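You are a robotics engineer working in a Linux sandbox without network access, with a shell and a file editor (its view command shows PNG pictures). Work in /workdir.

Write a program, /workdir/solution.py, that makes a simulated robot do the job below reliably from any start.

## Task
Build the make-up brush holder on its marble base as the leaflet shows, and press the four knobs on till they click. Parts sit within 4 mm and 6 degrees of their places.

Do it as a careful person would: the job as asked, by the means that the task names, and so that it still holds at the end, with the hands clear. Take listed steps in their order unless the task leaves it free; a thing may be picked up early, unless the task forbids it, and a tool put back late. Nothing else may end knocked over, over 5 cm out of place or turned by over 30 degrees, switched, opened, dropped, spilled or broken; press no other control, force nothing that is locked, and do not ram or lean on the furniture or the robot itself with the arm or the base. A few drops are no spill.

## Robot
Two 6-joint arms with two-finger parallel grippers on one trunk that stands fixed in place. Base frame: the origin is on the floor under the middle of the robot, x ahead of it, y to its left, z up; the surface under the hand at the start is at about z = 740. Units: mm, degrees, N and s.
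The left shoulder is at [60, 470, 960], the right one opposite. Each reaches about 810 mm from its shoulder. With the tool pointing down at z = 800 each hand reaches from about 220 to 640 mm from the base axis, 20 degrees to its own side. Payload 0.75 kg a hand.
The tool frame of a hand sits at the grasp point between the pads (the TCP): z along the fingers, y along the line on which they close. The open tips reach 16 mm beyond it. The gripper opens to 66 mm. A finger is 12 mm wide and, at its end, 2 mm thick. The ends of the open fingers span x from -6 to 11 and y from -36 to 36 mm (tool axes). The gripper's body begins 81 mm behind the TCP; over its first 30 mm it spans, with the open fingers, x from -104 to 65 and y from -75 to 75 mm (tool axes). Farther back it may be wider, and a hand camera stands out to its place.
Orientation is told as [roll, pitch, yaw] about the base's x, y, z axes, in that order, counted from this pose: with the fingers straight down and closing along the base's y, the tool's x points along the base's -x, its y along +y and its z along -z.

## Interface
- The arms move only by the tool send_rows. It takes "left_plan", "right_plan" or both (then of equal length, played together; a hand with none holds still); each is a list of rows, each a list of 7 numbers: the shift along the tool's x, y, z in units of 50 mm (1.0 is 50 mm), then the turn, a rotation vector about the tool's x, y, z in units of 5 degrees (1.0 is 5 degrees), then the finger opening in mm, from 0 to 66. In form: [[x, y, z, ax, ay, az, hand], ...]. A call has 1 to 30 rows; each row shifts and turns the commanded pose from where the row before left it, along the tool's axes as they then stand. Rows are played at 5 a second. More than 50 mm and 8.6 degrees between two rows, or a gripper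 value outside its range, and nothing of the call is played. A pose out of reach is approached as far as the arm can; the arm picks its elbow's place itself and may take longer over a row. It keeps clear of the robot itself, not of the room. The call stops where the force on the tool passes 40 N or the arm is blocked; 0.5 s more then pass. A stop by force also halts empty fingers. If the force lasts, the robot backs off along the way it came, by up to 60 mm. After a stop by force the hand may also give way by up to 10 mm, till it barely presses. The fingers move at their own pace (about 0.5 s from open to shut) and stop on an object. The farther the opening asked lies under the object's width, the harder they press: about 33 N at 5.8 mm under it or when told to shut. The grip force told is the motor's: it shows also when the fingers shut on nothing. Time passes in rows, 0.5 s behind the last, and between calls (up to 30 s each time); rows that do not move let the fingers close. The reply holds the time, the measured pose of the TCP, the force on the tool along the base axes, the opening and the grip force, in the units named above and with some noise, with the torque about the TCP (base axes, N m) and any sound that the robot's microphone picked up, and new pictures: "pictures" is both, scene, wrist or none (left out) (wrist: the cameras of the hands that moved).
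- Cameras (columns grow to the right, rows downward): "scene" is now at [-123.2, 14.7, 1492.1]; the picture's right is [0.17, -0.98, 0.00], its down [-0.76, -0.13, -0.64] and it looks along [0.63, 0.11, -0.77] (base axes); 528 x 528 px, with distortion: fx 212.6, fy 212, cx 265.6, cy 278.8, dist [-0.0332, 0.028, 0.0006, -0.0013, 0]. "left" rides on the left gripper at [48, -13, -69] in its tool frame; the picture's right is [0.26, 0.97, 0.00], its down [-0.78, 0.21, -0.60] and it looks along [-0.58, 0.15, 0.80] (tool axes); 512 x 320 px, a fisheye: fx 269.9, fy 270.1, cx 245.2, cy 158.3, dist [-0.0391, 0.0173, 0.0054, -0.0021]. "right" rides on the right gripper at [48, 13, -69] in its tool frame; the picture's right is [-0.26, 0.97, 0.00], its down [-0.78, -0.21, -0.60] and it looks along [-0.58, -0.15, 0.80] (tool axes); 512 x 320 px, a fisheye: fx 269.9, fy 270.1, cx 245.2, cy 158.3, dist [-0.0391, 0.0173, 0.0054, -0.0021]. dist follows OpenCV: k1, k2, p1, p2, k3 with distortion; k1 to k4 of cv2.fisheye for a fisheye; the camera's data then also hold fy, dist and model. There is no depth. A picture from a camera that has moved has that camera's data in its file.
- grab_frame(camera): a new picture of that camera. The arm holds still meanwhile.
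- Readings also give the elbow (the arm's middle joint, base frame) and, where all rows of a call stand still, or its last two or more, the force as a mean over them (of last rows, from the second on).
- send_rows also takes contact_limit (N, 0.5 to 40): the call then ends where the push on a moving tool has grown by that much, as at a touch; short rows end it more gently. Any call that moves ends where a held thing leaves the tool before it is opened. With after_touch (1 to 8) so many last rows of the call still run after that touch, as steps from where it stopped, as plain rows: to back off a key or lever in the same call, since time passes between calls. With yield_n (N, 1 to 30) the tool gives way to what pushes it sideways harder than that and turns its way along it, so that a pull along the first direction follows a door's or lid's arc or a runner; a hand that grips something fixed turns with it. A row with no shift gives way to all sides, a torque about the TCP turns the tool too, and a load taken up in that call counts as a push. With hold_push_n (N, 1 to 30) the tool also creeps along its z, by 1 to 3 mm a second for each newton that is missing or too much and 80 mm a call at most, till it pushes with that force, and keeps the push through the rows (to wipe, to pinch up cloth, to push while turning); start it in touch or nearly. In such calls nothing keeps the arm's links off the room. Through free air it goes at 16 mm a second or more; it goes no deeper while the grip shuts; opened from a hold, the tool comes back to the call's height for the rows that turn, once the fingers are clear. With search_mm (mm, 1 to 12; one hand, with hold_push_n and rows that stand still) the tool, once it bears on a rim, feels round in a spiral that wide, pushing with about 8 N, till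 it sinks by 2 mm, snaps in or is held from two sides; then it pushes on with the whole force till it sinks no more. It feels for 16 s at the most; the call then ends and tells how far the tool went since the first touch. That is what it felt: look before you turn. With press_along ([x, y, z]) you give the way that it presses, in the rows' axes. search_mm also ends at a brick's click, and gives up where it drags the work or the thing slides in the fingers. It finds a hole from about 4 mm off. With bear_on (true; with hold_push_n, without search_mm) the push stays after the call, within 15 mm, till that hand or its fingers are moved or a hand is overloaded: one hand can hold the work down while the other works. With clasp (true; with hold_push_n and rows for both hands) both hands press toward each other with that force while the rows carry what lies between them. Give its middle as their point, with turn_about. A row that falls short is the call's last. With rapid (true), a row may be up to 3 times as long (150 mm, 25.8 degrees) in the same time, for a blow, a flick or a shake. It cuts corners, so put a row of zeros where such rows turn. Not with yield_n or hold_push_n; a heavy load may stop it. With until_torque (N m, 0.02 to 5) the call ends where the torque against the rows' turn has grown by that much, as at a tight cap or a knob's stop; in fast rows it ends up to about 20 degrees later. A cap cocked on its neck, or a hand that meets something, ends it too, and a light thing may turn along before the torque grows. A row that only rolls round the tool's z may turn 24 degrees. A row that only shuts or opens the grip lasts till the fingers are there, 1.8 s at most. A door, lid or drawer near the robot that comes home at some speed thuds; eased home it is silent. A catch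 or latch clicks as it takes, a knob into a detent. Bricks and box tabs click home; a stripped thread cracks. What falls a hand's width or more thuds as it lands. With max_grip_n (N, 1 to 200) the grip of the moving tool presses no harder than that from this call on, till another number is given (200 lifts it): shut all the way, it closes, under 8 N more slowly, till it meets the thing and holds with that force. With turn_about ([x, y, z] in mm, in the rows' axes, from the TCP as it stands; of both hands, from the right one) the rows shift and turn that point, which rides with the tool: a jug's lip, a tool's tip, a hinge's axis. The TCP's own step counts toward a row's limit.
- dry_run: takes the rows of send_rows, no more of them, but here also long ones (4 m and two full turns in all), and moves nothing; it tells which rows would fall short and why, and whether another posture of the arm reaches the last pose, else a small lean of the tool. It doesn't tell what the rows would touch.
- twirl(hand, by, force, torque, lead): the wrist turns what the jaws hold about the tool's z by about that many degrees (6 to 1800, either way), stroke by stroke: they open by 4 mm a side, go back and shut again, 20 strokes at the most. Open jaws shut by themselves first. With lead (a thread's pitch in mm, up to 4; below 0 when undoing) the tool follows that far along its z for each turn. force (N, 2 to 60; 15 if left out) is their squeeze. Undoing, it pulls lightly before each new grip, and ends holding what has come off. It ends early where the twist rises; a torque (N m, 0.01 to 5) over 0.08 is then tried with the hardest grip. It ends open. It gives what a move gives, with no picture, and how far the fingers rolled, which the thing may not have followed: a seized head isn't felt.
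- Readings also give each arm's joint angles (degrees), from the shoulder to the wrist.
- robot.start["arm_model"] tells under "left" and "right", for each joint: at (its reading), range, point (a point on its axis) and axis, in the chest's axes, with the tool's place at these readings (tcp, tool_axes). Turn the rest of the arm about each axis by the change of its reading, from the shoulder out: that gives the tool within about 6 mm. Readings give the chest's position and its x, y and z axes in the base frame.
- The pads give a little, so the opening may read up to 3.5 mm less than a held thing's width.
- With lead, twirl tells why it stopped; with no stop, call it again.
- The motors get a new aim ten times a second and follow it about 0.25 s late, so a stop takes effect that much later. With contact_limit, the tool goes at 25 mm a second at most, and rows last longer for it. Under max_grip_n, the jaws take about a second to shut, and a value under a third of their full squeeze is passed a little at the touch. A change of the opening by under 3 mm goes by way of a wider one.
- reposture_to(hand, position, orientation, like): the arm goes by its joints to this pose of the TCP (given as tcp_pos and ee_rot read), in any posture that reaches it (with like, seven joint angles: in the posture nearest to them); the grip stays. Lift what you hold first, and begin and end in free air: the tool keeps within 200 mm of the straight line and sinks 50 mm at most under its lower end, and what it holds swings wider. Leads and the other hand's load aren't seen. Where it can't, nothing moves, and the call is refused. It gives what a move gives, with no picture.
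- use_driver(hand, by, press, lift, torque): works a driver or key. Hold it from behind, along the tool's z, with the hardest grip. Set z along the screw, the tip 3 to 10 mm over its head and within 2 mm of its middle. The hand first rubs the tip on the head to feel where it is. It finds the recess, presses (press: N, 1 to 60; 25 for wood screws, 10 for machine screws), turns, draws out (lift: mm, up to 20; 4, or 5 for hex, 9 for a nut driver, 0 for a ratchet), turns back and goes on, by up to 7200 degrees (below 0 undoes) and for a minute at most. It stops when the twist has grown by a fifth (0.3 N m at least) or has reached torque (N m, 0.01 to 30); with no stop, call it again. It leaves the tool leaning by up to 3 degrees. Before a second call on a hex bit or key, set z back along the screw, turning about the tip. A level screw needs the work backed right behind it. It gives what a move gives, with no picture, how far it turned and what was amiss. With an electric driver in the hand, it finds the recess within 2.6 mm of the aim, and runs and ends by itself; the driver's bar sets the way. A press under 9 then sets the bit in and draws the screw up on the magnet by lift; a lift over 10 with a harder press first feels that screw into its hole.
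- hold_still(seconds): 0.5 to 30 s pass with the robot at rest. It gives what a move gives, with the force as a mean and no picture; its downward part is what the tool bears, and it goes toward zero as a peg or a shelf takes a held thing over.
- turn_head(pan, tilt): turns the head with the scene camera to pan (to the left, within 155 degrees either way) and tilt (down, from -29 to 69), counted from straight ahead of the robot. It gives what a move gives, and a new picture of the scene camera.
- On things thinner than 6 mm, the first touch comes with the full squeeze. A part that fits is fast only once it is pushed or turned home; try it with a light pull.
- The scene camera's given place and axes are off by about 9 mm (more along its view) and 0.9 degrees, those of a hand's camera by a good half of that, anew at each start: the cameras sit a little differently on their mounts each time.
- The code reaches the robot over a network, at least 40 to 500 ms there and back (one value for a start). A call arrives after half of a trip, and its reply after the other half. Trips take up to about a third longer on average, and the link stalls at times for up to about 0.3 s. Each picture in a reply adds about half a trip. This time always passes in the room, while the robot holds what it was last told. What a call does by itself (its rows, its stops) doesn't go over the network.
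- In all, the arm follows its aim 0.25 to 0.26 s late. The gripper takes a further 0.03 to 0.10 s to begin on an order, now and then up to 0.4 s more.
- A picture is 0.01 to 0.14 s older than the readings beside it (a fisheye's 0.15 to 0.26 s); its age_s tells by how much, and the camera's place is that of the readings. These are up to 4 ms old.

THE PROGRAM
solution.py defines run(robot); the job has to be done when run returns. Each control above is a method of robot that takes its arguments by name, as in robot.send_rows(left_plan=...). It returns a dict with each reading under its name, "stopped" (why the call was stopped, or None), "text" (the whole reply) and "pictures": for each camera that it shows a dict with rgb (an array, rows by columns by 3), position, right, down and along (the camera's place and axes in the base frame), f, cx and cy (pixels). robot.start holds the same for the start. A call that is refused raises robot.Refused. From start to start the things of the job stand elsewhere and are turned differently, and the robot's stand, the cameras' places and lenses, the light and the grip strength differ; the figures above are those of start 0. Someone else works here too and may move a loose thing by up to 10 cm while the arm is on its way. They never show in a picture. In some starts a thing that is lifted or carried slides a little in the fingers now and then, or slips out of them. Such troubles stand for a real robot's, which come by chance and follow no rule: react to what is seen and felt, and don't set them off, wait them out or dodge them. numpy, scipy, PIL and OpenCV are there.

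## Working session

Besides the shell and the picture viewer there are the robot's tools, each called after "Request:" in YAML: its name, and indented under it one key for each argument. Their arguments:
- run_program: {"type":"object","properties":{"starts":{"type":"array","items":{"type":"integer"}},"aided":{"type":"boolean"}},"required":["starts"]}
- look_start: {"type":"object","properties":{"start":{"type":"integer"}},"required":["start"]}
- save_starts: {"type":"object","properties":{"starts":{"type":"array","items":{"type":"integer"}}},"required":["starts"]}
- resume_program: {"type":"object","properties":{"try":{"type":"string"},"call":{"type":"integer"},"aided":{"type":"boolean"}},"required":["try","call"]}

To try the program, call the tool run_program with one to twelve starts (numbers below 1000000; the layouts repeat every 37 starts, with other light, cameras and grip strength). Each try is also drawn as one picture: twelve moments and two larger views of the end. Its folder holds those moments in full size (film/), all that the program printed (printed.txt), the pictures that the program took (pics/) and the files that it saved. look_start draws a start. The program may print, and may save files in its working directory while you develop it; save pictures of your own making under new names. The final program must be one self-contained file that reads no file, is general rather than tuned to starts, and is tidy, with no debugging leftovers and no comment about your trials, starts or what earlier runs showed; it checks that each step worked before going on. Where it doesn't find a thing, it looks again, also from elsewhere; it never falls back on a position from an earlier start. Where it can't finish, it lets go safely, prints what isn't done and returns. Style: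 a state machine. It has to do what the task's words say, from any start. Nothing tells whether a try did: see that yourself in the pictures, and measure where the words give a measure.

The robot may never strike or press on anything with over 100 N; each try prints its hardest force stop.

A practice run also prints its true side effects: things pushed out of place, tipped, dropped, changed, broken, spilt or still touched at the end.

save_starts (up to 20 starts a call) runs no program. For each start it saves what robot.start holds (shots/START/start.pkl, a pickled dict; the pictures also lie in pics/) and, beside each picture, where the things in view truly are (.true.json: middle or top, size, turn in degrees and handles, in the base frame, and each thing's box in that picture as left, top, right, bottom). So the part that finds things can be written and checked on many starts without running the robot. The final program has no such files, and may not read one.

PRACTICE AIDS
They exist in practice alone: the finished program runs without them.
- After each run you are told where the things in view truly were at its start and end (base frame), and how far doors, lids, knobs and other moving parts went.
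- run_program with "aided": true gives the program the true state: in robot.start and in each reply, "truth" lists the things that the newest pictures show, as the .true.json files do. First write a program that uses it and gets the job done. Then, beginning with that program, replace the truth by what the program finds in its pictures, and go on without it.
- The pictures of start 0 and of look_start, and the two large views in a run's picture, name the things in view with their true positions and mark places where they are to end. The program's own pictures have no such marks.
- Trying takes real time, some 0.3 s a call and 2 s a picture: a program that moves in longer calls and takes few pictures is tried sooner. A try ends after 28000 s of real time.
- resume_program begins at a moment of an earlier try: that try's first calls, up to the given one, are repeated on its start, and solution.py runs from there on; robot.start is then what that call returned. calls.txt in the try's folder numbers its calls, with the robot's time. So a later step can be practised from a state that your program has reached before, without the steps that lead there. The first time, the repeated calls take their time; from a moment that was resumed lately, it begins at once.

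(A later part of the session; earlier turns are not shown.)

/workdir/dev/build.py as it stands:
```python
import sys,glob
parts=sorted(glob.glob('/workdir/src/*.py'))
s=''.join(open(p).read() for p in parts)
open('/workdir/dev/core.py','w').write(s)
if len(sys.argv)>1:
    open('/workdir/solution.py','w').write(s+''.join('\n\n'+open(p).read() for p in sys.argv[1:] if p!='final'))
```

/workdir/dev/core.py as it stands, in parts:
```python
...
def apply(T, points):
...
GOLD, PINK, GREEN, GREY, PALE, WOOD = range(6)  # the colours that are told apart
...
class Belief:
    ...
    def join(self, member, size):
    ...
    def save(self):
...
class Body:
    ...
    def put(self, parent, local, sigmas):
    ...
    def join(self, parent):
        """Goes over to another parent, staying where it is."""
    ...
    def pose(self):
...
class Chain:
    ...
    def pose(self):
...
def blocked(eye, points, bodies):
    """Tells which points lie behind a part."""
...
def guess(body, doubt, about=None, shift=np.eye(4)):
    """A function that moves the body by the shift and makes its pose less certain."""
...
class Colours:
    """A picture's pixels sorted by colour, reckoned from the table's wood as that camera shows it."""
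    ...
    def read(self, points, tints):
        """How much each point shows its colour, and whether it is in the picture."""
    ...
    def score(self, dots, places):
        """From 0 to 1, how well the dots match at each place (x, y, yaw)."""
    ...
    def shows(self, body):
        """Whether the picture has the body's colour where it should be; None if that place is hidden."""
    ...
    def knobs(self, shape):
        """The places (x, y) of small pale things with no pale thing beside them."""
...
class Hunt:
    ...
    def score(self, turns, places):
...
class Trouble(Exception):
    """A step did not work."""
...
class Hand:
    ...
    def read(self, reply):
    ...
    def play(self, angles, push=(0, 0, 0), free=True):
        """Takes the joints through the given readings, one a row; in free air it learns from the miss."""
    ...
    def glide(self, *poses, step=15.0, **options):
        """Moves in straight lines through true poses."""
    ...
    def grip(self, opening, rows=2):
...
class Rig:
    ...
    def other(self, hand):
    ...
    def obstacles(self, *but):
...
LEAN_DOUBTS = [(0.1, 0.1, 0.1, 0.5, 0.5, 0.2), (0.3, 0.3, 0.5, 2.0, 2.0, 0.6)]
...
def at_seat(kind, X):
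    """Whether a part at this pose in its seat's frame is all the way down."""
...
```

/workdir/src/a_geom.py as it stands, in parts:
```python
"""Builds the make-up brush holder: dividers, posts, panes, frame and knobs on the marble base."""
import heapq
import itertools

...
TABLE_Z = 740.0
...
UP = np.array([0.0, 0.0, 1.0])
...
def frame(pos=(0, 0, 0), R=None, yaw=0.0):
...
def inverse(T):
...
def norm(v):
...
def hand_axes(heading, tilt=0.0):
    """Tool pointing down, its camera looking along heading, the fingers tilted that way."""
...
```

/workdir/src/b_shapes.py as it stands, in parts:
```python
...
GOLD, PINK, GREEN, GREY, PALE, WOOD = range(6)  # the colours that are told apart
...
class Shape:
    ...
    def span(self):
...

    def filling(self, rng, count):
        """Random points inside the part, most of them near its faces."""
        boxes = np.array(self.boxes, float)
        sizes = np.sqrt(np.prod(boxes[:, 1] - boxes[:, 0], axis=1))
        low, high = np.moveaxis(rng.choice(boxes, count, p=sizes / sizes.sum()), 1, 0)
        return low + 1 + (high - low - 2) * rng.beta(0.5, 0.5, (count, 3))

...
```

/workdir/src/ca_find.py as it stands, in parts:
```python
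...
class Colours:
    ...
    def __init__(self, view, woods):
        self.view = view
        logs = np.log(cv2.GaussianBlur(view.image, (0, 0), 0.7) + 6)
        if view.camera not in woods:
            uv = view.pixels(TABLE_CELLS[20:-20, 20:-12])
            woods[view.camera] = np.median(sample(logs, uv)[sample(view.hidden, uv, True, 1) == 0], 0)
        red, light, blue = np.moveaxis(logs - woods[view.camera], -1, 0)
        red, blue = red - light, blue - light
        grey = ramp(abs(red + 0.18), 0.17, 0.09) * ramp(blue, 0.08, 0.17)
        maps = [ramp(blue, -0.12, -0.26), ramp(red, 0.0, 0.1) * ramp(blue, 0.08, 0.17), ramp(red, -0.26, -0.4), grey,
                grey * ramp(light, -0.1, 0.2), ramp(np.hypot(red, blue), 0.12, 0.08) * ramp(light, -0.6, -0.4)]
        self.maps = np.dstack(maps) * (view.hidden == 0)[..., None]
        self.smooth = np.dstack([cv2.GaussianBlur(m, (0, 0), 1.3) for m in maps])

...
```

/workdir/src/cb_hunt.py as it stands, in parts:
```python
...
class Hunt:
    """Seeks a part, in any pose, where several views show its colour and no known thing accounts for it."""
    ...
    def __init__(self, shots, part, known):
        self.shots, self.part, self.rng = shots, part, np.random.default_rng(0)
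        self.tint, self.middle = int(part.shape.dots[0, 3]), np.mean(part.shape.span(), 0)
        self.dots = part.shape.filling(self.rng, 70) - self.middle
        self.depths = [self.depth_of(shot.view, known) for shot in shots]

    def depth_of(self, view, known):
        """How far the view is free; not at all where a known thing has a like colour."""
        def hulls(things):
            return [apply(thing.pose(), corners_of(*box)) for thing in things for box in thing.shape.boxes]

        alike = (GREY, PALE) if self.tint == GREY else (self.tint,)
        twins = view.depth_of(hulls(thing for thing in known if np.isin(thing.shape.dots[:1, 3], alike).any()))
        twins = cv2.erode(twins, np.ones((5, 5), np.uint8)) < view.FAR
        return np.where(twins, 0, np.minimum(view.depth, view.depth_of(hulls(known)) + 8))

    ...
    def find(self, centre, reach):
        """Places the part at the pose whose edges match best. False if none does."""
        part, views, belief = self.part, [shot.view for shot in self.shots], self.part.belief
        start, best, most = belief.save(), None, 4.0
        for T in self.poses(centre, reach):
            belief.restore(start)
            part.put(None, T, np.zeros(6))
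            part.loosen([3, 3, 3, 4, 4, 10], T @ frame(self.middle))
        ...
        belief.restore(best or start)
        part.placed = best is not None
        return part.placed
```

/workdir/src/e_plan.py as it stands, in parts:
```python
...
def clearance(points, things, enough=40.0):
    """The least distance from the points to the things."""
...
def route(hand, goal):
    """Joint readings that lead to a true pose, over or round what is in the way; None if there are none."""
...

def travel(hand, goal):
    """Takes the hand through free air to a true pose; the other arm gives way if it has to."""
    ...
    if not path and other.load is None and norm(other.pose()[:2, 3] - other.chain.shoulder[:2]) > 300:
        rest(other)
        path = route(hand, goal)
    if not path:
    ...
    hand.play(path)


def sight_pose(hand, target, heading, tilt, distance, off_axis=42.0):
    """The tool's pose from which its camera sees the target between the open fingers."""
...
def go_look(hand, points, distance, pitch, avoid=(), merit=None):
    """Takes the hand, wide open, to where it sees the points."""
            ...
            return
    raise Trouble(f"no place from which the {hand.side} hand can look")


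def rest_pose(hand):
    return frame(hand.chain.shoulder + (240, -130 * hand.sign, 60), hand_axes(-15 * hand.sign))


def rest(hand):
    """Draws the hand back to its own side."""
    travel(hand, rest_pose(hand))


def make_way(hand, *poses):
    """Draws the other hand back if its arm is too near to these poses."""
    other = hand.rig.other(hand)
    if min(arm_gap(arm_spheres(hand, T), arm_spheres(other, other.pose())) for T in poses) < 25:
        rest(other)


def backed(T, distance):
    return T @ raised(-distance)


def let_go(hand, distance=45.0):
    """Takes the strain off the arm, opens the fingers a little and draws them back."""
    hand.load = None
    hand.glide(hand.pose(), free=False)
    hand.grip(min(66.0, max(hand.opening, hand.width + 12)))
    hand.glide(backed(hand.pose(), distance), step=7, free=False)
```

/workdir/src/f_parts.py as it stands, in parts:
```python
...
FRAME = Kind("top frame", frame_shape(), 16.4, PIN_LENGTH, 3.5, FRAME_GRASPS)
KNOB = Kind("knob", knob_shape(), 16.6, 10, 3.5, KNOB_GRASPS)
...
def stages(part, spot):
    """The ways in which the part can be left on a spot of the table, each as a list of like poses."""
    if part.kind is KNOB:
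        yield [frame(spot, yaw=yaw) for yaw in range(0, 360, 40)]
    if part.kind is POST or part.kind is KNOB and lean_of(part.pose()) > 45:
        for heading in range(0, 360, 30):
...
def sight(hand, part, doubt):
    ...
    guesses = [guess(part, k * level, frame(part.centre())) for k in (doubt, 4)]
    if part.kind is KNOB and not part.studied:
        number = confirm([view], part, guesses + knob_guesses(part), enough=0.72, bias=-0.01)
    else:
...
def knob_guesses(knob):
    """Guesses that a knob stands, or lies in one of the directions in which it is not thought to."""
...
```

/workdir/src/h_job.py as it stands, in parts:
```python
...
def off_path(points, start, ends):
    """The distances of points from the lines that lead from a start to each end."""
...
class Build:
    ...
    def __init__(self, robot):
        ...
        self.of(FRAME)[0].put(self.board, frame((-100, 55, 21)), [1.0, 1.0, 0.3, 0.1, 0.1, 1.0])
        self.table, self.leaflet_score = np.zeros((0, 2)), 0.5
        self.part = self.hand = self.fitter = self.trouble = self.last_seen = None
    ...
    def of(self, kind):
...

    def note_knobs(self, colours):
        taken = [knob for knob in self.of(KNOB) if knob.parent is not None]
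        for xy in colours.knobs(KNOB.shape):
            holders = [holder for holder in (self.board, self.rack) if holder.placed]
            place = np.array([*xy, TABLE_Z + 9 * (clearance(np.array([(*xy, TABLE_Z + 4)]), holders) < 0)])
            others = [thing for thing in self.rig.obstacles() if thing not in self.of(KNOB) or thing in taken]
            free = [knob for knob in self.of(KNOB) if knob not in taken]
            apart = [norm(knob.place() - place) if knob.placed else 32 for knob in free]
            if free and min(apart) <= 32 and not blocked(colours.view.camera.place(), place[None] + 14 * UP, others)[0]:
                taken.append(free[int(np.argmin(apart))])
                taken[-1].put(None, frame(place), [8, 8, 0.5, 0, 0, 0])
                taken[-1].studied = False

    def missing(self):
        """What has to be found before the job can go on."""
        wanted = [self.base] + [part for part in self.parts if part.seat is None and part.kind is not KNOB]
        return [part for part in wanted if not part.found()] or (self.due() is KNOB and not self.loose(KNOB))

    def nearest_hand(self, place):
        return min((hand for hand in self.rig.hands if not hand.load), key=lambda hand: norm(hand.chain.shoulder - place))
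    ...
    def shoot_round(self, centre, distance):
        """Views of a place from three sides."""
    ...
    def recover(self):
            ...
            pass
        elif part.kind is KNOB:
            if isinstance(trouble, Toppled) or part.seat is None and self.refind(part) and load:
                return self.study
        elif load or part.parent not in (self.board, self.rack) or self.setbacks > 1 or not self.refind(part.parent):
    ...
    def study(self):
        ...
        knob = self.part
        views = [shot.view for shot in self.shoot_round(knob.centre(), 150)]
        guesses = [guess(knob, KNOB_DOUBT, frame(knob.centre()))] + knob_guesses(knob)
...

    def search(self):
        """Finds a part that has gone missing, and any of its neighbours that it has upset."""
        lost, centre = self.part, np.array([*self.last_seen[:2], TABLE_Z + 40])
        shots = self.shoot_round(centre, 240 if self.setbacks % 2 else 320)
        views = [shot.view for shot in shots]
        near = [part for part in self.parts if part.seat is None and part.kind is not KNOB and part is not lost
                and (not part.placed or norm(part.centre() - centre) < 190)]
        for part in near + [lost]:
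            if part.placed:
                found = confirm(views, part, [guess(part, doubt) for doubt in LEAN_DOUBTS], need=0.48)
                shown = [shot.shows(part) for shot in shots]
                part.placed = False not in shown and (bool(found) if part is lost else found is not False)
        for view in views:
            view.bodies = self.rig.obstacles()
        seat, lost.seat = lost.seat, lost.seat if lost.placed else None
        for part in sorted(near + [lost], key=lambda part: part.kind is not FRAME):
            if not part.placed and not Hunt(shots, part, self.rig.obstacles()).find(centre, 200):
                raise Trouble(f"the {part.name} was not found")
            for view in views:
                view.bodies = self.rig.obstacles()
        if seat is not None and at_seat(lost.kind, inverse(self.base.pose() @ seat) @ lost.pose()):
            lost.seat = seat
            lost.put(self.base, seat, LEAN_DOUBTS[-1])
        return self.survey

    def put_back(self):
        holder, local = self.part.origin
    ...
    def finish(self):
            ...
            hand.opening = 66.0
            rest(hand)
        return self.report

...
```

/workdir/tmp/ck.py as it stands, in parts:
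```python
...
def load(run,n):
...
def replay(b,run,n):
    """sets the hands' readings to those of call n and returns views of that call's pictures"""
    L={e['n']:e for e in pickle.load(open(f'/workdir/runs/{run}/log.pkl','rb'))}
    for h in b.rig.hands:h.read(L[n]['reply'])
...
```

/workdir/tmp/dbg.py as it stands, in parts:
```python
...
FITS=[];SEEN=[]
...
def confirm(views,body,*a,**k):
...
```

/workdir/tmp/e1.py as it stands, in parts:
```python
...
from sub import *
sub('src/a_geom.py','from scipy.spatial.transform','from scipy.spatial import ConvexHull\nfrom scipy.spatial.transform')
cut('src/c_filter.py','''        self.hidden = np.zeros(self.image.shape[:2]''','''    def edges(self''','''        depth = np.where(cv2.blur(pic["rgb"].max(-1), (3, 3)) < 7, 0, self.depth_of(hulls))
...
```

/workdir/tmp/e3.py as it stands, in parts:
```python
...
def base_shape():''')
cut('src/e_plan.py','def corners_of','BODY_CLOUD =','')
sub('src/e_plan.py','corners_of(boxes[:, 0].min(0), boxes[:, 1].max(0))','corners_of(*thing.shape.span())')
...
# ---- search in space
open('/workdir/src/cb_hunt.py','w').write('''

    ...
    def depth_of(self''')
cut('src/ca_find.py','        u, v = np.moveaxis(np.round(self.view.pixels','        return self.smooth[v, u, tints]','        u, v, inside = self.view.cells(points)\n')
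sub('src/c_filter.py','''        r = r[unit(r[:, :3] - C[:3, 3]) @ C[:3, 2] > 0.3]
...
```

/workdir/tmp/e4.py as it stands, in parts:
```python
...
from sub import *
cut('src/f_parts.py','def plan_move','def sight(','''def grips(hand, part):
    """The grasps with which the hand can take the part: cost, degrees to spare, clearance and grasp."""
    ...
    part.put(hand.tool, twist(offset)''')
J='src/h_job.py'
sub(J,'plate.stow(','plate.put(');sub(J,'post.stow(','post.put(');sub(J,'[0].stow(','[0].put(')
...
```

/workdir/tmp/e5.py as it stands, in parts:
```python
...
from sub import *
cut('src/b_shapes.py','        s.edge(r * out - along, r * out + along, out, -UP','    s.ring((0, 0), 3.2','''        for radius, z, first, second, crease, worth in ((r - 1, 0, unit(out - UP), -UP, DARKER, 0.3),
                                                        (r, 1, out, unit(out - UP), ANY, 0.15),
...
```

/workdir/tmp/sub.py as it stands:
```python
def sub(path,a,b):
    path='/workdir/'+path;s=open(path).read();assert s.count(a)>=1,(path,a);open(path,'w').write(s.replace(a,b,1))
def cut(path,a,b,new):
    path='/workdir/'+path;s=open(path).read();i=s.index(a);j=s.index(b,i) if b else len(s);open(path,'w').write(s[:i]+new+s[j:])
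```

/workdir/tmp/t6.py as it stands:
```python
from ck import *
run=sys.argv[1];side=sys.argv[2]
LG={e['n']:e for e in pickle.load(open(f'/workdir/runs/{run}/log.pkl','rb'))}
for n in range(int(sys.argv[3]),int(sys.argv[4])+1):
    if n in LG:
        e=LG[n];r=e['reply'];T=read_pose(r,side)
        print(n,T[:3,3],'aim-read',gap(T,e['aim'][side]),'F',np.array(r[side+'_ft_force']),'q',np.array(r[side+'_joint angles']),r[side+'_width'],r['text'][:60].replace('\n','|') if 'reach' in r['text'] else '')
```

```bash
cd /workdir; sed -n 112,140p runs/023_start14/log.txt | cut -c1-220; python dev/build.py tmp/dbg.py; cd tmp; python t6.py 023_start14 left 204 215;  python t6.py 023_start14 right 204 215
```

```text
[187 306s] == search
       v44 post  r:0.75/19 r:0.61/16 r:0.68/17; top  r:0.63/21 r:0.78/36 r:0.63/34;
[196 326s] find post True [ 586.6 -205.3  747.1] [0.1, 1.0, -0.0]
[196 326s] == survey
[196 326s] == place_base
[196 326s] == fetch
[196 326s] pick post right [ 536.6 -249.5  752.6] lean 0 tilt 15
       v47 post  r:0.65/18; post  r:0.63/18;
[207 346s] DROP post
[208 348s] TROUBLE Trouble('the part slipped')
[208 348s] == recover
[208 348s] == carry_on
[213 353s] HEARD None STOP stopped in row 2 (right hand): the force on the tool passed its limit at 40 N (the readings are from after the stop); the commanded pose is now the measured one
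[213 353s] TROUBLE Trouble('the right arm was stopped: stopped in row 2 (right hand): the force on the tool passed its limit at 40 N (the readings are from after the stop); the commanded pose is now the measured one')
[213 353s] == recover
[213 353s] == carry_on
[225 368s] == survey
[225 368s] == place_base
[225 368s] == fetch
[225 368s] pick post right [ 537.2 -249.7  752.6] lean 1 tilt 15
       v49 post ABSENT r!0.10/18 r!0.14/17;
[228 370s] TROUBLE Gone('the post is not where it should be')
[228 370s] == recover
[228 370s] == search
       v50 post  r:0.56/14 r:0.54/19 r!0.35/18 r:0.55/14 r:0.54/19 r!0.35/18; top  r:0.61/25 r:0.65/25 r:0.57/43; post ABSENT r!0.06/18 r!0.11/19 r!0.13/24 r!0.09/18 r!0.11/19 r!0.12/24;
[238 393s] find post True [ 603.8 -288.3  752.9] [0.99, 0.12, -0.1]
[238 393s] == survey
[238 393s] == place_base
[238 393s] == fetch
204 [384.  215.6 844.2] aim-read [ 3.  -2.7  6.  -0.4 -0.8 -0. ] F [-0.6  0.1  0.1] q [  30.4   25.4    0.    99.3   18.3   62.8 -116.9] 66.1 
205 [384.  215.6 844.2] aim-read [ 3.  -2.7  6.  -0.4 -0.8 -0. ] F [-0.2  0.2  0.5] q [  30.4   25.4    0.    99.3   18.3   62.8 -116.9] 66.1 
206 [384.  215.6 844.2] aim-read [ 3.  -2.7  6.  -0.4 -0.8 -0. ] F [ 0.2  0.2 -0.2] q [  30.4   25.4    0.    99.3   18.3   62.8 -116.9] 66.1 
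207 [384.  215.6 844.2] aim-read [ 3.  -2.7  6.  -0.4 -0.8 -0. ] F [0.4 0.3 0.2] q [  30.4   25.4    0.    99.3   18.3   62.8 -116.9] 66.1 
208 [384.  215.6 844.2] aim-read [ 3.  -2.7  6.  -0.4 -0.8 -0. ] F [ 0.4 -0.4 -0.6] q [  30.4   25.4    0.    99.3   18.3   62.8 -116.9] 66.1 
210 [384.  215.6 844.2] aim-read [ 3.  -2.7  6.  -0.4 -0.8 -0. ] F [ 0.2  0.7 -0.2] q [  30.4   25.4    0.    99.3   18.3   62.8 -116.9] 66.1 
211 [384.  215.6 844.2] aim-read [ 3.  -2.7  6.  -0.4 -0.8 -0. ] F [-0.1  0.2  0.2] q [  30.4   25.4    0.    99.3   18.3   62.8 -116.9] 66.1 
212 [384.  215.6 844.1] aim-read [ 3.  -2.7  6.1 -0.4 -0.8 -0. ] F [0.5 0.5 0.3] q [  30.4   25.4    0.    99.3   18.3   62.8 -116.9] 66.1 
213 [384.  215.7 844.1] aim-read [ 3.  -2.8  6.1 -0.4 -0.8 -0. ] F [ 0.7 -0.7 -0.5] q [  30.4   25.4    0.    99.3   18.3   62.8 -116.9] 66.1 
215 [384.  215.6 844.1] aim-read [ 3.  -2.7  6.1 -0.4 -0.8 -0. ] F [-0.5 -0.3  0.7] q [  30.4   25.4    0.    99.3   18.3   62.8 -116.9] 66.1 
204 [ 535.9 -246.3  829. ] aim-read [ 5.9  1.5  8.1  0.4 -1.1 -0.3] F [-12.1  -5.3   0.9] q [ 28.5  34.6   0.   86.  -12.2  46.2  34.1] 31.9 
205 [ 535.9 -246.6  829. ] aim-read [ 5.6  1.9  7.9  0.4 -1.1 -0.1] F [-9.8 -5.2 -0.2] q [ 28.5  34.6   0.   85.9 -12.2  46.4  34.1] 15.4 
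206 [ 534.  -247.8  874.8] aim-read [ 8.   4.2 23.4  1.4 -2.7 -0.1] F [-0.8 -0.2 -6.6] q [ 28.5  30.2   0.   83.9 -11.1  52.9  32.4] 15.4 
207 [ 532.6 -245.2  875. ] aim-read [ 5.7  1.7  7.4  0.5 -0.8 -0. ] F [-12.   -5.5  -1. ] q [28.1 30.3  0.  83.4 -8.6 53.4 30.9] 15.4 
208 [ 533.1 -244.9  875.3] aim-read [ 4.7  1.4  7.2  0.3 -0.9 -0.1] F [-6.2 -4.4  0.2] q [28.  30.4  0.  83.2 -8.3 53.5 30.5] 14.8 
210 [ 544.1 -248.   871.7] aim-read [ -7.5   2.1 -14.8  -0.9   1.7   0.3] F [ 3.9  0.7 17.3] q [ 28.   30.7   0.   84.1 -11.7  49.6  33.2] 15.1 
211 [ 545.1 -251.4  869.5] aim-read [ -9.6   5.3 -12.9  -0.2   2.2   0.6] F [ 1.  -2.9 25.2] q [ 27.8  31.    0.   84.2 -12.6  49.6  33.7] 15.1 
212 [ 544.4 -252.5  868.9] aim-read [ -9.    6.5 -12.3  -0.2   1.8   0.5] F [-5.3 -8.9 33.1] q [ 27.7  31.    0.   84.2 -12.3  49.9  33.1] 15.4 
213 [ 540.5 -253.8  855.8] aim-read [-4.9  8.   0.8  0.   0.2  0.6] F [5.2 3.  0.7] q [ 27.6  32.1   0.   84.6 -11.6  49.7  33.1] 15.1 
215 [ 539.4 -246.7  860.9] aim-read [-0.9  2.   0.1 -0.   0.   0.4] F [3.  1.8 1.1] q [ 28.4  31.8   0.   84.2 -11.7  50.1  33.6] 15.1 
```

```bash
cd /workdir; cp -r src /tmp/src_023; cat > tmp/e10.py <<'EOF'
from sub import *
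sub('src/a_geom.py','import heapq\n','import contextlib\nimport heapq\n')
cut('src/e_plan.py','def travel(hand, goal):','def sight_pose','''def rest_pose(hand):
    return frame(hand.chain.shoulder + (240, -130 * hand.sign, 60), hand_axes(-15 * hand.sign))


def give_way(hand):
    """Draws an empty hand back to its own side. False if it cannot go, or is there already."""
    out = hand.load is None and norm(hand.pose()[:2, 3] - hand.chain.shoulder[:2]) > 300
    path = out and route(hand, rest_pose(hand))
    if path:
        hand.play(path)
    return bool(path)


def travel(hand, goal):
    """Takes the hand through free air to a true pose; the other arm gives way if it has to."""
    path = route(hand, goal) or give_way(hand.rig.other(hand)) and route(hand, goal)
    if not path:
        raise Trouble(f"no free way for the {hand.side} arm")
    hand.play(path)


''')
cut('src/e_plan.py','''    raise Trouble(f"no place from which''','def make_way','''    if not give_way(hand.rig.other(hand)):
        raise Trouble(f"no place from which the {hand.side} hand can look")
    go_look(hand, points, distance, pitch, avoid, merit)


''')
sub('src/e_plan.py','''< 25:
        rest(other)''','''< 25:
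        travel(other, rest_pose(other))''')
sub('src/e_plan.py','''    hand.glide(hand.pose(), free=False)
    hand.grip(min''','''    with contextlib.suppress(Trouble):
        hand.glide(hand.pose(), free=False)
    hand.grip(min''')
sub('src/h_job.py','            rest(hand)\n','            travel(hand, rest_pose(hand))\n')
# phantom knobs
cut('src/h_job.py','    def note_knobs','    def missing','''    def note_knobs(self, colours):
        """Notes the loose knobs in a picture, passing over what other things and earlier misses account for."""
        taken, eye = [knob for knob in self.of(KNOB) if knob.parent is not None], colours.view.camera.place()
        holders = [holder for holder in (self.board, self.rack) if holder.placed]
        fitted = np.reshape([knob.centre() for knob in taken], (-1, 3))
        for xy in colours.knobs(KNOB.shape):
            place = np.array([*xy, TABLE_Z + 9 * (clearance(np.array([(*xy, TABLE_Z + 4)]), holders) < 0)])
            top = place[None] + 14 * UP
            others = [thing for thing in self.rig.obstacles() if thing not in self.of(KNOB) or thing in taken]
            if blocked(eye, top, others)[0] or (off_path(fitted, eye, top) < 18).any():
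                continue
            free = [knob for knob in self.of(KNOB) if knob not in taken]
            apart = [norm(knob.place() - place) if knob.placed else 32 for knob in free]
            if free and min(apart) <= 32 and sum(norm(miss - place) < 14 for miss in self.misses) < 2:
                taken.append(free[int(np.argmin(apart))])
                taken[-1].put(None, frame(place), [8, 8, 0.5, 0, 0, 0])
                taken[-1].studied = False

''')
sub('src/h_job.py',"self.table, self.leaflet_score = np.zeros((0, 2)), 0.5","self.table, self.leaflet_score, self.misses = np.zeros((0, 2)), 0.5, []")
sub('src/h_job.py','''        elif part.kind is KNOB:
            if isinstance(trouble, Toppled) or''','''        elif part.kind is KNOB:
            self.misses += [part.place()] * isinstance(trouble, Gone)
            if isinstance(trouble, Toppled) or''')
sub('src/h_job.py','self.shoot_round(knob.centre(), 150)','self.shoot_round(knob.centre(), 120)')
sub('src/f_parts.py','''    if part.kind is KNOB and not part.studied:
        number = confirm([view], part, guesses + knob_guesses(part), enough=0.72, bias=-0.01)''','''    if part.kind is KNOB:
        bias = 0.1 if part.studied else -0.01
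        number = confirm([view], part, guesses + knob_guesses(part), enough=0.72, bias=bias)''')
cut('src/h_job.py','    def search(self):','    def put_back','''    def search(self):
        """Finds a part that has gone missing, and any of its neighbours that it has upset."""
        lost, centre = self.part, np.array([*self.last_seen[:2], TABLE_Z + 40])
        shots = self.shoot_round(centre, 240 if self.setbacks % 2 else 320)
        views = [shot.view for shot in shots]
        near = [part for part in self.parts if part.seat is None and part.kind is not KNOB and part is not lost
                and part.placed and norm(part.centre() - centre) < 190]
        for part in near:
            part.placed = confirm(views, part, [guess(part, doubt) for doubt in LEAN_DOUBTS], need=0.36) is not False
        if lost.placed:
            found = confirm(views, lost, [guess(lost, doubt) for doubt in LEAN_DOUBTS], need=0.48)
            lost.placed = bool(found) and False not in [shot.shows(lost) for shot in shots]
        seat, lost.seat = lost.seat, lost.seat if lost.placed else None
        for part in sorted([lost] + near, key=lambda part: part.kind is not FRAME):
            if not part.placed:
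                part.placed = Hunt(shots, part, self.rig.obstacles()).find(centre, 200) or part is not lost
        if not lost.placed:
            raise Trouble(f"the {lost.name} was not found")
        if seat is not None and at_seat(lost.kind, inverse(self.base.pose() @ seat) @ lost.pose()):
            lost.seat = seat
            lost.put(self.base, seat, LEAN_DOUBTS[-1])
        return self.survey

''')
sub('src/cb_hunt.py','''        self.tint, self.middle = int(part.shape.dots[0, 3]), np.mean(part.shape.span(), 0)
        self.dots = part.shape.filling(self.rng, 70) - self.middle
        self.depths = [self.depth_of(shot.view, known) for shot in shots]
''','''        self.tint, self.middle = int(part.shape.dots[0, 3]), part.shape.centroid()
        self.dots = part.shape.filling(self.rng, 70) - self.middle
        self.depths = [self.depth_of(shot.view, known) for shot in shots]
        for shot in shots:
            shot.view.bodies = known
''')
sub('src/cb_hunt.py','''        return np.where(twins, 0, np''','''        glare = (view.image.min(-1) > 215) & (self.tint != GREY)
        return np.where(twins | glare, 0, np''')
sub('src/cb_hunt.py','not at all where a known thing has a like colour','not at all in glare, or where a known thing has a like colour')
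sub('src/cb_hunt.py','''start, best, most = belief.save(), None, 4.0''','''start, parent, best, most = belief.save(), part.parent, None, 4.0''')
sub('src/cb_hunt.py','''        part.placed = best is not None
        return part.placed
''','''        part.parent = None if best else parent
        return best is not None
''')
sub('src/b_shapes.py','''    def filling(self''','''    def centroid(self):
        boxes = np.array(self.boxes, float)
        return np.average(boxes.mean(1), 0, np.prod(boxes[:, 1] - boxes[:, 0], axis=1))

    def filling(self''')
EOF
cd tmp; python e10.py; cd ..; python dev/build.py tmp/dbg.py; grep -n "rest(" src/*.py; grep -l Hunt tmp/t*.py; grep -n "find post\|find top\|== search" runs/023_start{3,6,13,14}/log.txt | cut -c1-130
```

```text
runs/023_start3/log.txt:37:[54 84s] == search
runs/023_start3/log.txt:68:[107 164s] == search
runs/023_start3/log.txt:70:[116 182s] find top frame True [ 530.9 -196.8  793.4] [-1.0, 0.09, 0.0]
runs/023_start3/log.txt:71:[116 182s] find post True [ 480.2 -108.8  760.5] [0.07, 0.98, -0.2]
runs/023_start3/log.txt:79:[124 202s] == search
runs/023_start3/log.txt:81:[133 218s] find top frame True [ 433.3 -111.3  764.1] [0.0, -0.0, 1.0]
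runs/023_start3/log.txt:82:[133 218s] find post True [ 539.  -151.1  817.7] [0.0, 0.0, 1.0]
runs/023_start3/log.txt:112:[179 293s] == search
runs/023_start3/log.txt:114:[189 315s] find top frame False [ 433.4 -111.5  763.8] [0.0, -0.0, 1.0]
runs/023_start3/log.txt:117:[189 315s] == search
runs/023_start3/log.txt:119:[198 335s] find top frame True [ 433.2 -111.4  763.3] [-0.0, -0.0, 1.0]
runs/023_start3/log.txt:120:[198 335s] find post True [ 605.3 -240.   746.6] [0.17, -0.98, 0.0]
runs/023_start3/log.txt:151:[246 416s] == search
runs/023_start3/log.txt:153:[256 442s] find top frame False [ 433.5 -111.5  763.5] [-0.0, -0.0, 1.0]
runs/023_start3/log.txt:156:[256 442s] == search
runs/023_start3/log.txt:157:[265 462s] find top frame False [ 433.5 -111.5  763.5] [-0.0, -0.0, 1.0]
runs/023_start3/log.txt:160:[265 462s] == search
runs/023_start3/log.txt:161:[275 486s] find top frame False [ 433.5 -111.5  763.5] [-0.0, -0.0, 1.0]
runs/023_start3/log.txt:164:[275 486s] == search
runs/023_start3/log.txt:165:[284 506s] find top frame True [ 434.  -110.6  762.7] [0.01, 0.0, 1.0]
runs/023_start3/log.txt:166:[284 506s] find post True [ 516.2 -310.8  752.7] [0.69, 0.72, 0.09]
runs/023_start3/log.txt:173:[286 518s] == search
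runs/023_start3/log.txt:175:[296 542s] find post True [ 505.  -322.5  750.9] [-0.69, -0.72, -0.11]
runs/023_start6/log.txt:39:[58 104s] == search
runs/023_start6/log.txt:41:[67 121s] find top frame True [ 342.6 -110.3  761.9] [-0.01, 0.01, 1.0]
runs/023_start6/log.txt:71:[109 186s] == search
runs/023_start6/log.txt:73:[119 207s] find post True [ 399.7 -181.5  756. ] [-0.22, -0.97, 0.01]
runs/023_start6/log.txt:82:[132 229s] == search
runs/023_start6/log.txt:84:[141 246s] find post False [  0.2 -27.6  67.8] [-0.01, 0.01, 1.0]
runs/023_start6/log.txt:87:[141 246s] == search
runs/023_start6/log.txt:89:[151 270s] find top frame False [ 338.5 -113.5  762.8] [-0.0, 0.0, 1.0]
runs/023_start6/log.txt:92:[151 270s] == search
runs/023_start6/log.txt:94:[160 290s] find top frame False [ 338.3 -113.7  762.9] [0.0, 0.0, 1.0]
runs/023_start6/log.txt:97:[160 290s] == search
runs/023_start6/log.txt:99:[170 315s] find top frame True [ 349.3 -193.2  747.4] [0.08, -0.02, -1.0]
runs/023_start6/log.txt:100:[170 315s] find post False [ 397.7 -182.9  755.8] [-0.23, -0.97, -0.0]
runs/023_start6/log.txt:103:[170 315s] == search
runs/023_start6/log.txt:105:[179 336s] find top frame True [ 337.9 -113.9  763. ] [-0.0, 0.0, 1.0]
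runs/023_start6/log.txt:106:[179 336s] find post True [ 402.5 -167.5  756.5] [0.23, 0.97, -0.0]
runs/023_start6/log.txt:107:[179 336s] find post False [  0.2 -27.6  67.8] [-0.01, 0.01, 1.0]
runs/023_start6/log.txt:110:[179 336s] == search
runs/023_start6/log.txt:112:[189 365s] find top frame False [ 337.6 -114.4  763. ] [0.0, 0.0, 1.0]
runs/023_start13/log.txt:30:[44 62s] == search
runs/023_start13/log.txt:74:[108 156s] == search
runs/023_start13/log.txt:76:[117 174s] find post True [ 490.3 -132.5  774.4] [-0.99, -0.12, 0.07]
runs/023_start13/log.txt:116:[170 261s] == search
runs/023_start13/log.txt:118:[180 279s] find post True [ 587.9 -168.1  758.5] [0.82, 0.51, -0.25]
runs/023_start13/log.txt:127:[193 300s] == search
runs/023_start13/log.txt:129:[202 317s] find post True [ 588.2 -223.1  758.2] [0.75, 0.62, -0.23]
runs/023_start13/log.txt:135:[202 317s] == search
runs/023_start13/log.txt:142:[211 332s] == search
runs/023_start14/log.txt:46:[75 118s] == search
runs/023_start14/log.txt:76:[125 204s] == search
runs/023_start14/log.txt:107:[177 285s] == search
runs/023_start14/log.txt:109:[187 306s] find post False [ 537.1 -193.1  808.3] [-0.01, 0.01, 1.0]
runs/023_start14/log.txt:112:[187 306s] == search
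runs/023_start14/log.txt:114:[196 326s] find post True [ 586.6 -205.3  747.1] [0.1, 1.0, -0.0]
runs/023_start14/log.txt:135:[228 370s] == search
runs/023_start14/log.txt:137:[238 393s] find post True [ 603.8 -288.3  752.9] [0.99, 0.12, -0.1]
runs/023_start14/log.txt:247:[366 572s] == search
runs/023_start14/log.txt:249:[376 600s] find post False [385.6  18.7 800.9] [-0.0, -0.0, 1.0]
```

```bash
cd /workdir/tmp; cat > t25.py <<'EOF'
from ck import *
import re,io,contextlib
def one(run,n):
    with contextlib.redirect_stdout(io.StringIO()):b=load(run,n)
    b.misses=[]
    L={e['n']:e for e in pickle.load(open(f'/workdir/runs/{run}/log.pkl','rb'))}
    calls=[k for k in L if k>n and L[k]['args'].get('pictures')=='wrist'][:3]
    def sr(centre,d):
        shots=[]
        for k,stand in zip(calls,b.rig.stands):
            for j in L:
                if n<j<k and j>(calls[len(shots)-1] if shots else 0):
                    for h in b.rig.hands:h.read(L[j]['reply'])
            v,=replay(b,run,k);v.nv=900+len(shots);shot=Colours(v,b.rig.woods)
            stand.put(v.camera,np.eye(4),np.zeros(6));stand.join(None);v.camera=stand;shots.append(shot)
        return shots
    b.shoot_round=sr;out=[]
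    S.note=lambda *a:out.append(' '.join(map(str,a)))
    S.checkpoint=lambda *a:0
    try:b.search()
    except Trouble as e:pass
    print(run,n,' | '.join(o.split(']',1)[1] if o[0]=='[' else '' for o in out if 'find' in o or 'TROU' in o),flush=True)
for a in sys.argv[1:]:
    st,ns=a.split(':')
    for n in ns.split(','):one('023_start'+st,int(n))
EOF
(python t25.py 3:54,107,179,246,286 14:177,187,228 > a.txt &  python t25.py 6:58,109,132 13:108,170,193 15:169,251 4:59 > b.txt; wait); cat a.txt b.txt; grep -a -A18 -i "at its end\|at the end" ../runs/023_start3/*.txt | grep -i post | head
```

```text
023_start3 54 
023_start3 107  find post True [ 538.4 -150.9  817.8] [0.0, 0.0, 1.0]
023_start3 179  find post True [ 605.  -239.1  746.4] [0.18, -0.98, 0.0]
023_start3 246  find post True [ 504.3 -322.2  751.6] [-0.69, -0.72, -0.11]
023_start3 286  find post True [ 504.3 -322.6  751.3] [-0.69, -0.71, -0.1]
023_start14 177  find post True [ 584.8 -223.   748. ] [-0.09, -1.0, 0.0]
023_start14 187  find post True [ 586.5 -221.1  747.4] [-0.11, -0.99, 0.04]
023_start14 228  find post True [ 603.9 -288.3  752.8] [0.99, 0.12, -0.1]
023_start6 58 
023_start6 109  find post True [ 399.6 -181.9  755.8] [-0.23, -0.97, 0.0]
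023_start6 132  find post False [ 438.2 -196.7  807.9] [-0.02, 0.01, 1.0] |  TROUBLE Trouble('the post was not found')
023_start13 108  find post True [ 490.2 -132.5  774.4] [-0.99, -0.12, 0.07]
023_start13 170  find post True [ 587.9 -168.1  758.5] [0.82, 0.51, -0.25]
023_start13 193  find post True [ 588.2 -223.2  757.8] [0.76, 0.61, -0.24]
023_start15 169 
023_start15 251  find pink pane True [462.8 326.1 765.4] [0.33, -0.94, 0.0] |  find white divider False [416.1 355.8 751.3] [0.92, 0.36, 0.12]
023_start4 59  find white divider False [320.2 250.8 792.9] [-0.0, 0.03, 1.0] |  TROUBLE Trouble('the white divider was not found')
```

```bash
cd /workdir; sed -n 76,86p runs/023_start6/log.txt | cut -c1-200; v=$(sed -n 83p runs/023_start6/log.txt | awk '{print substr($1,2)}'); python dev/mont.py tmp/m.png 3 0.6 $(for k in 0 1 2; do printf "runs/023_start6/v%03d.jpg " $((v+k)); done)
```

```text
[119 207s] == fetch
[119 207s] pick post right [ 438.8 -196.6  752.2] lean 1 tilt 39
       v29 post  r:0.76/16; post  r:0.68/16;
[128 223s] DROP post
[129 225s] TROUBLE Trouble('the part slipped')
[129 225s] == recover
[132 229s] == search
       v31 post  r:0.57/16 r:0.69/15 r:0.68/13; post  r:0.71/17 r:0.62/16 r:0.73/17; top  r:0.61/16 r:0.82/36 r:0.58/33; post ABSENT r!0.13/18 r!0.03/22 r!0.19/16 r!0.13/18 r!0.03/21 r!0.20/16;
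[141 246s] find post False [  0.2 -27.6  67.8] [-0.01, 0.01, 1.0]
[141 246s] TROUBLE Trouble('the post was not found')
[141 246s] == recover
```

View /workdir/tmp/m.png

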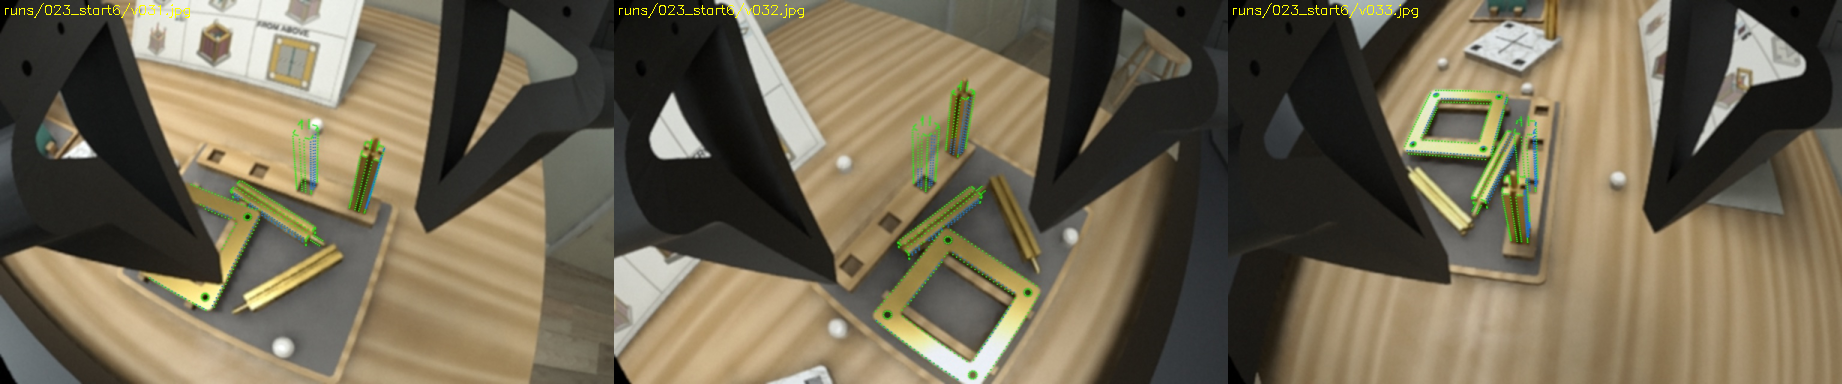

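```bash
cd /workdir/tmp; cat > t26.py <<'EOF'
import sys;args=sys.argv[1:];sys.argv=sys.argv[:1]
from t25 import *
_p=Hunt.poses
def poses(self,c,r):
    P=_p(self,c,r);print(len(P),[ (apply(T,self.middle).round(),T[:3,2].round(1),round(float(self.score(T[:3,:3],apply(T,self.middle))),2)) for T in P[::8]])
    cv2.imwrite('m.png',np.hstack([(255*np.dstack([s.smooth[...,self.tint],(d==0)*.5,s.smooth[...,self.tint]])).astype(np.uint8)[::-1,::-1] for s,d in zip(self.shots,self.depths)]))
    FITS.clear();return P
Hunt.poses=poses
one('023_start6',132);print(FITS[:30])
EOF
python t26.py
```

```text
24 [(array([ 332., -229.,  804.]), array([-0.1, -0.3,  1. ]), 0.55), (array([ 335., -230.,  805.]), array([-0.1, -0.3,  1. ]), 0.54), (array([ 339., -233.,  805.]), array([-0. , -0.3,  0.9]), 0.54)]
023_start6 132  find post False [ 438.2 -196.7  807.9] [-0.02, 0.01, 1.0] |  TROUBLE Trouble('the post was not found')
['r!0.32/13', 'r!0.18/5', 'r:0.41/8', 'r!0.29/13', 'r!0.18/5', 'r:0.41/8', 'r!0.29/12', 'r!0.17/6', 'r:0.41/7', 'r!0.26/12', 'r!0.17/6', 'r:0.41/7', 'r!0.27/12', 'r!0.17/6', 'r:0.41/7', 'r!0.26/12', 'r!0.17/6', 'r:0.41/7', 'r!0.27/13', 'r!0.18/5', 'r:0.41/8', 'r!0.29/13', 'r!0.18/5', 'r:0.41/8', 'r!0.31/14', 'r!0.13/5', 'r:0.50/8', 'r!0.27/17', 'r!0.14/5', 'r:0.50/8']
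```

View /workdir/tmp/m.png

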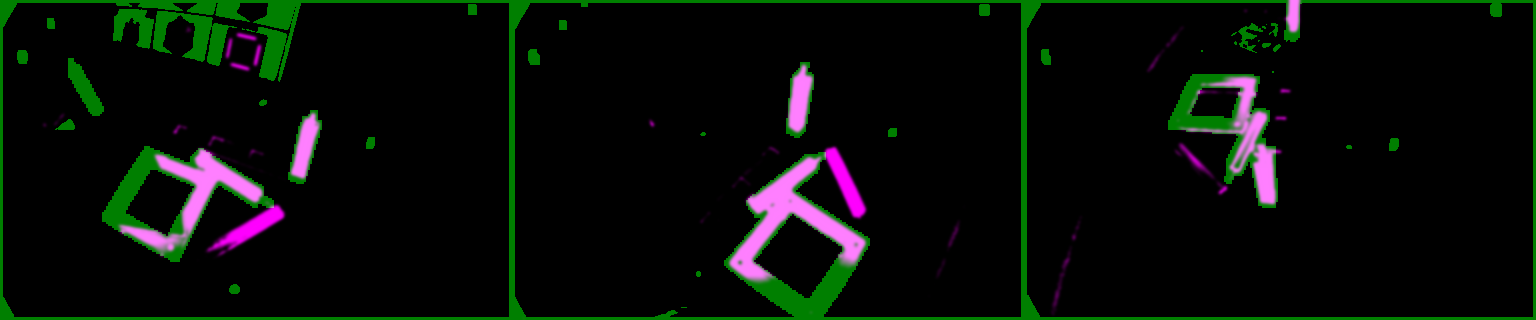

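```bash
cd /workdir/tmp; python - <<'EOF'
from sub import *
sub('src/ca_find.py','''        self.smooth = np''','''        self.glare = (light > 0.15) & (red < -0.04)
        self.smooth = np''')
sub('src/cb_hunt.py','''        glare = (view.image.min(-1) > 215) & (self.tint != GREY)
        return np.where(twins | glare, 0, np''','''        return np.where(twins | shot.glare & (self.tint != GREY), 0, np''')
sub('src/cb_hunt.py','self.depth_of(shot.view, known) for','self.depth_of(shot, known) for')
sub('src/cb_hunt.py','def depth_of(self, view, known):','def depth_of(self, shot, known):')
sub('src/cb_hunt.py','''        alike = (GREY, PALE) if''','''        view, alike = shot.view, (GREY, PALE) if''')
EOF
cd ..; python dev/build.py tmp/dbg.py; cd tmp; (python t25.py 3:107,179,246 14:177,228 > a.txt &  python t25.py 6:109,132,141 13:108,170,193  > b.txt; wait); cat a.txt b.txt
```

```text
023_start3 107  find post True [ 538.3 -150.8  817.8] [0.0, -0.0, 1.0]
023_start3 179  find post True [ 604.9 -239.2  746.3] [0.18, -0.98, 0.0]
023_start3 246  find post True [ 504.4 -322.2  751.6] [-0.69, -0.72, -0.11]
023_start14 177  find post True [ 584.6 -222.7  748. ] [-0.09, -1.0, 0.0]
023_start14 228  find post True [ 603.8 -288.3  752.9] [0.99, 0.13, -0.1]
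023_start6 109  find post True [ 399.7 -181.5  756. ] [-0.22, -0.97, 0.01]
023_start6 132  find post True [ 338.4 -216.3  754.8] [-0.81, 0.59, -0.02]
023_start6 141  find post True [ 338.2 -215.9  755.4] [-0.8, 0.6, 0.01]
023_start13 108  find post True [ 490.4 -132.5  774.4] [-0.99, -0.12, 0.07]
023_start13 170  find post True [ 587.9 -168.1  758.5] [0.82, 0.51, -0.25]
023_start13 193  find post True [ 588.2 -223.2  757.8] [0.76, 0.61, -0.24]
```

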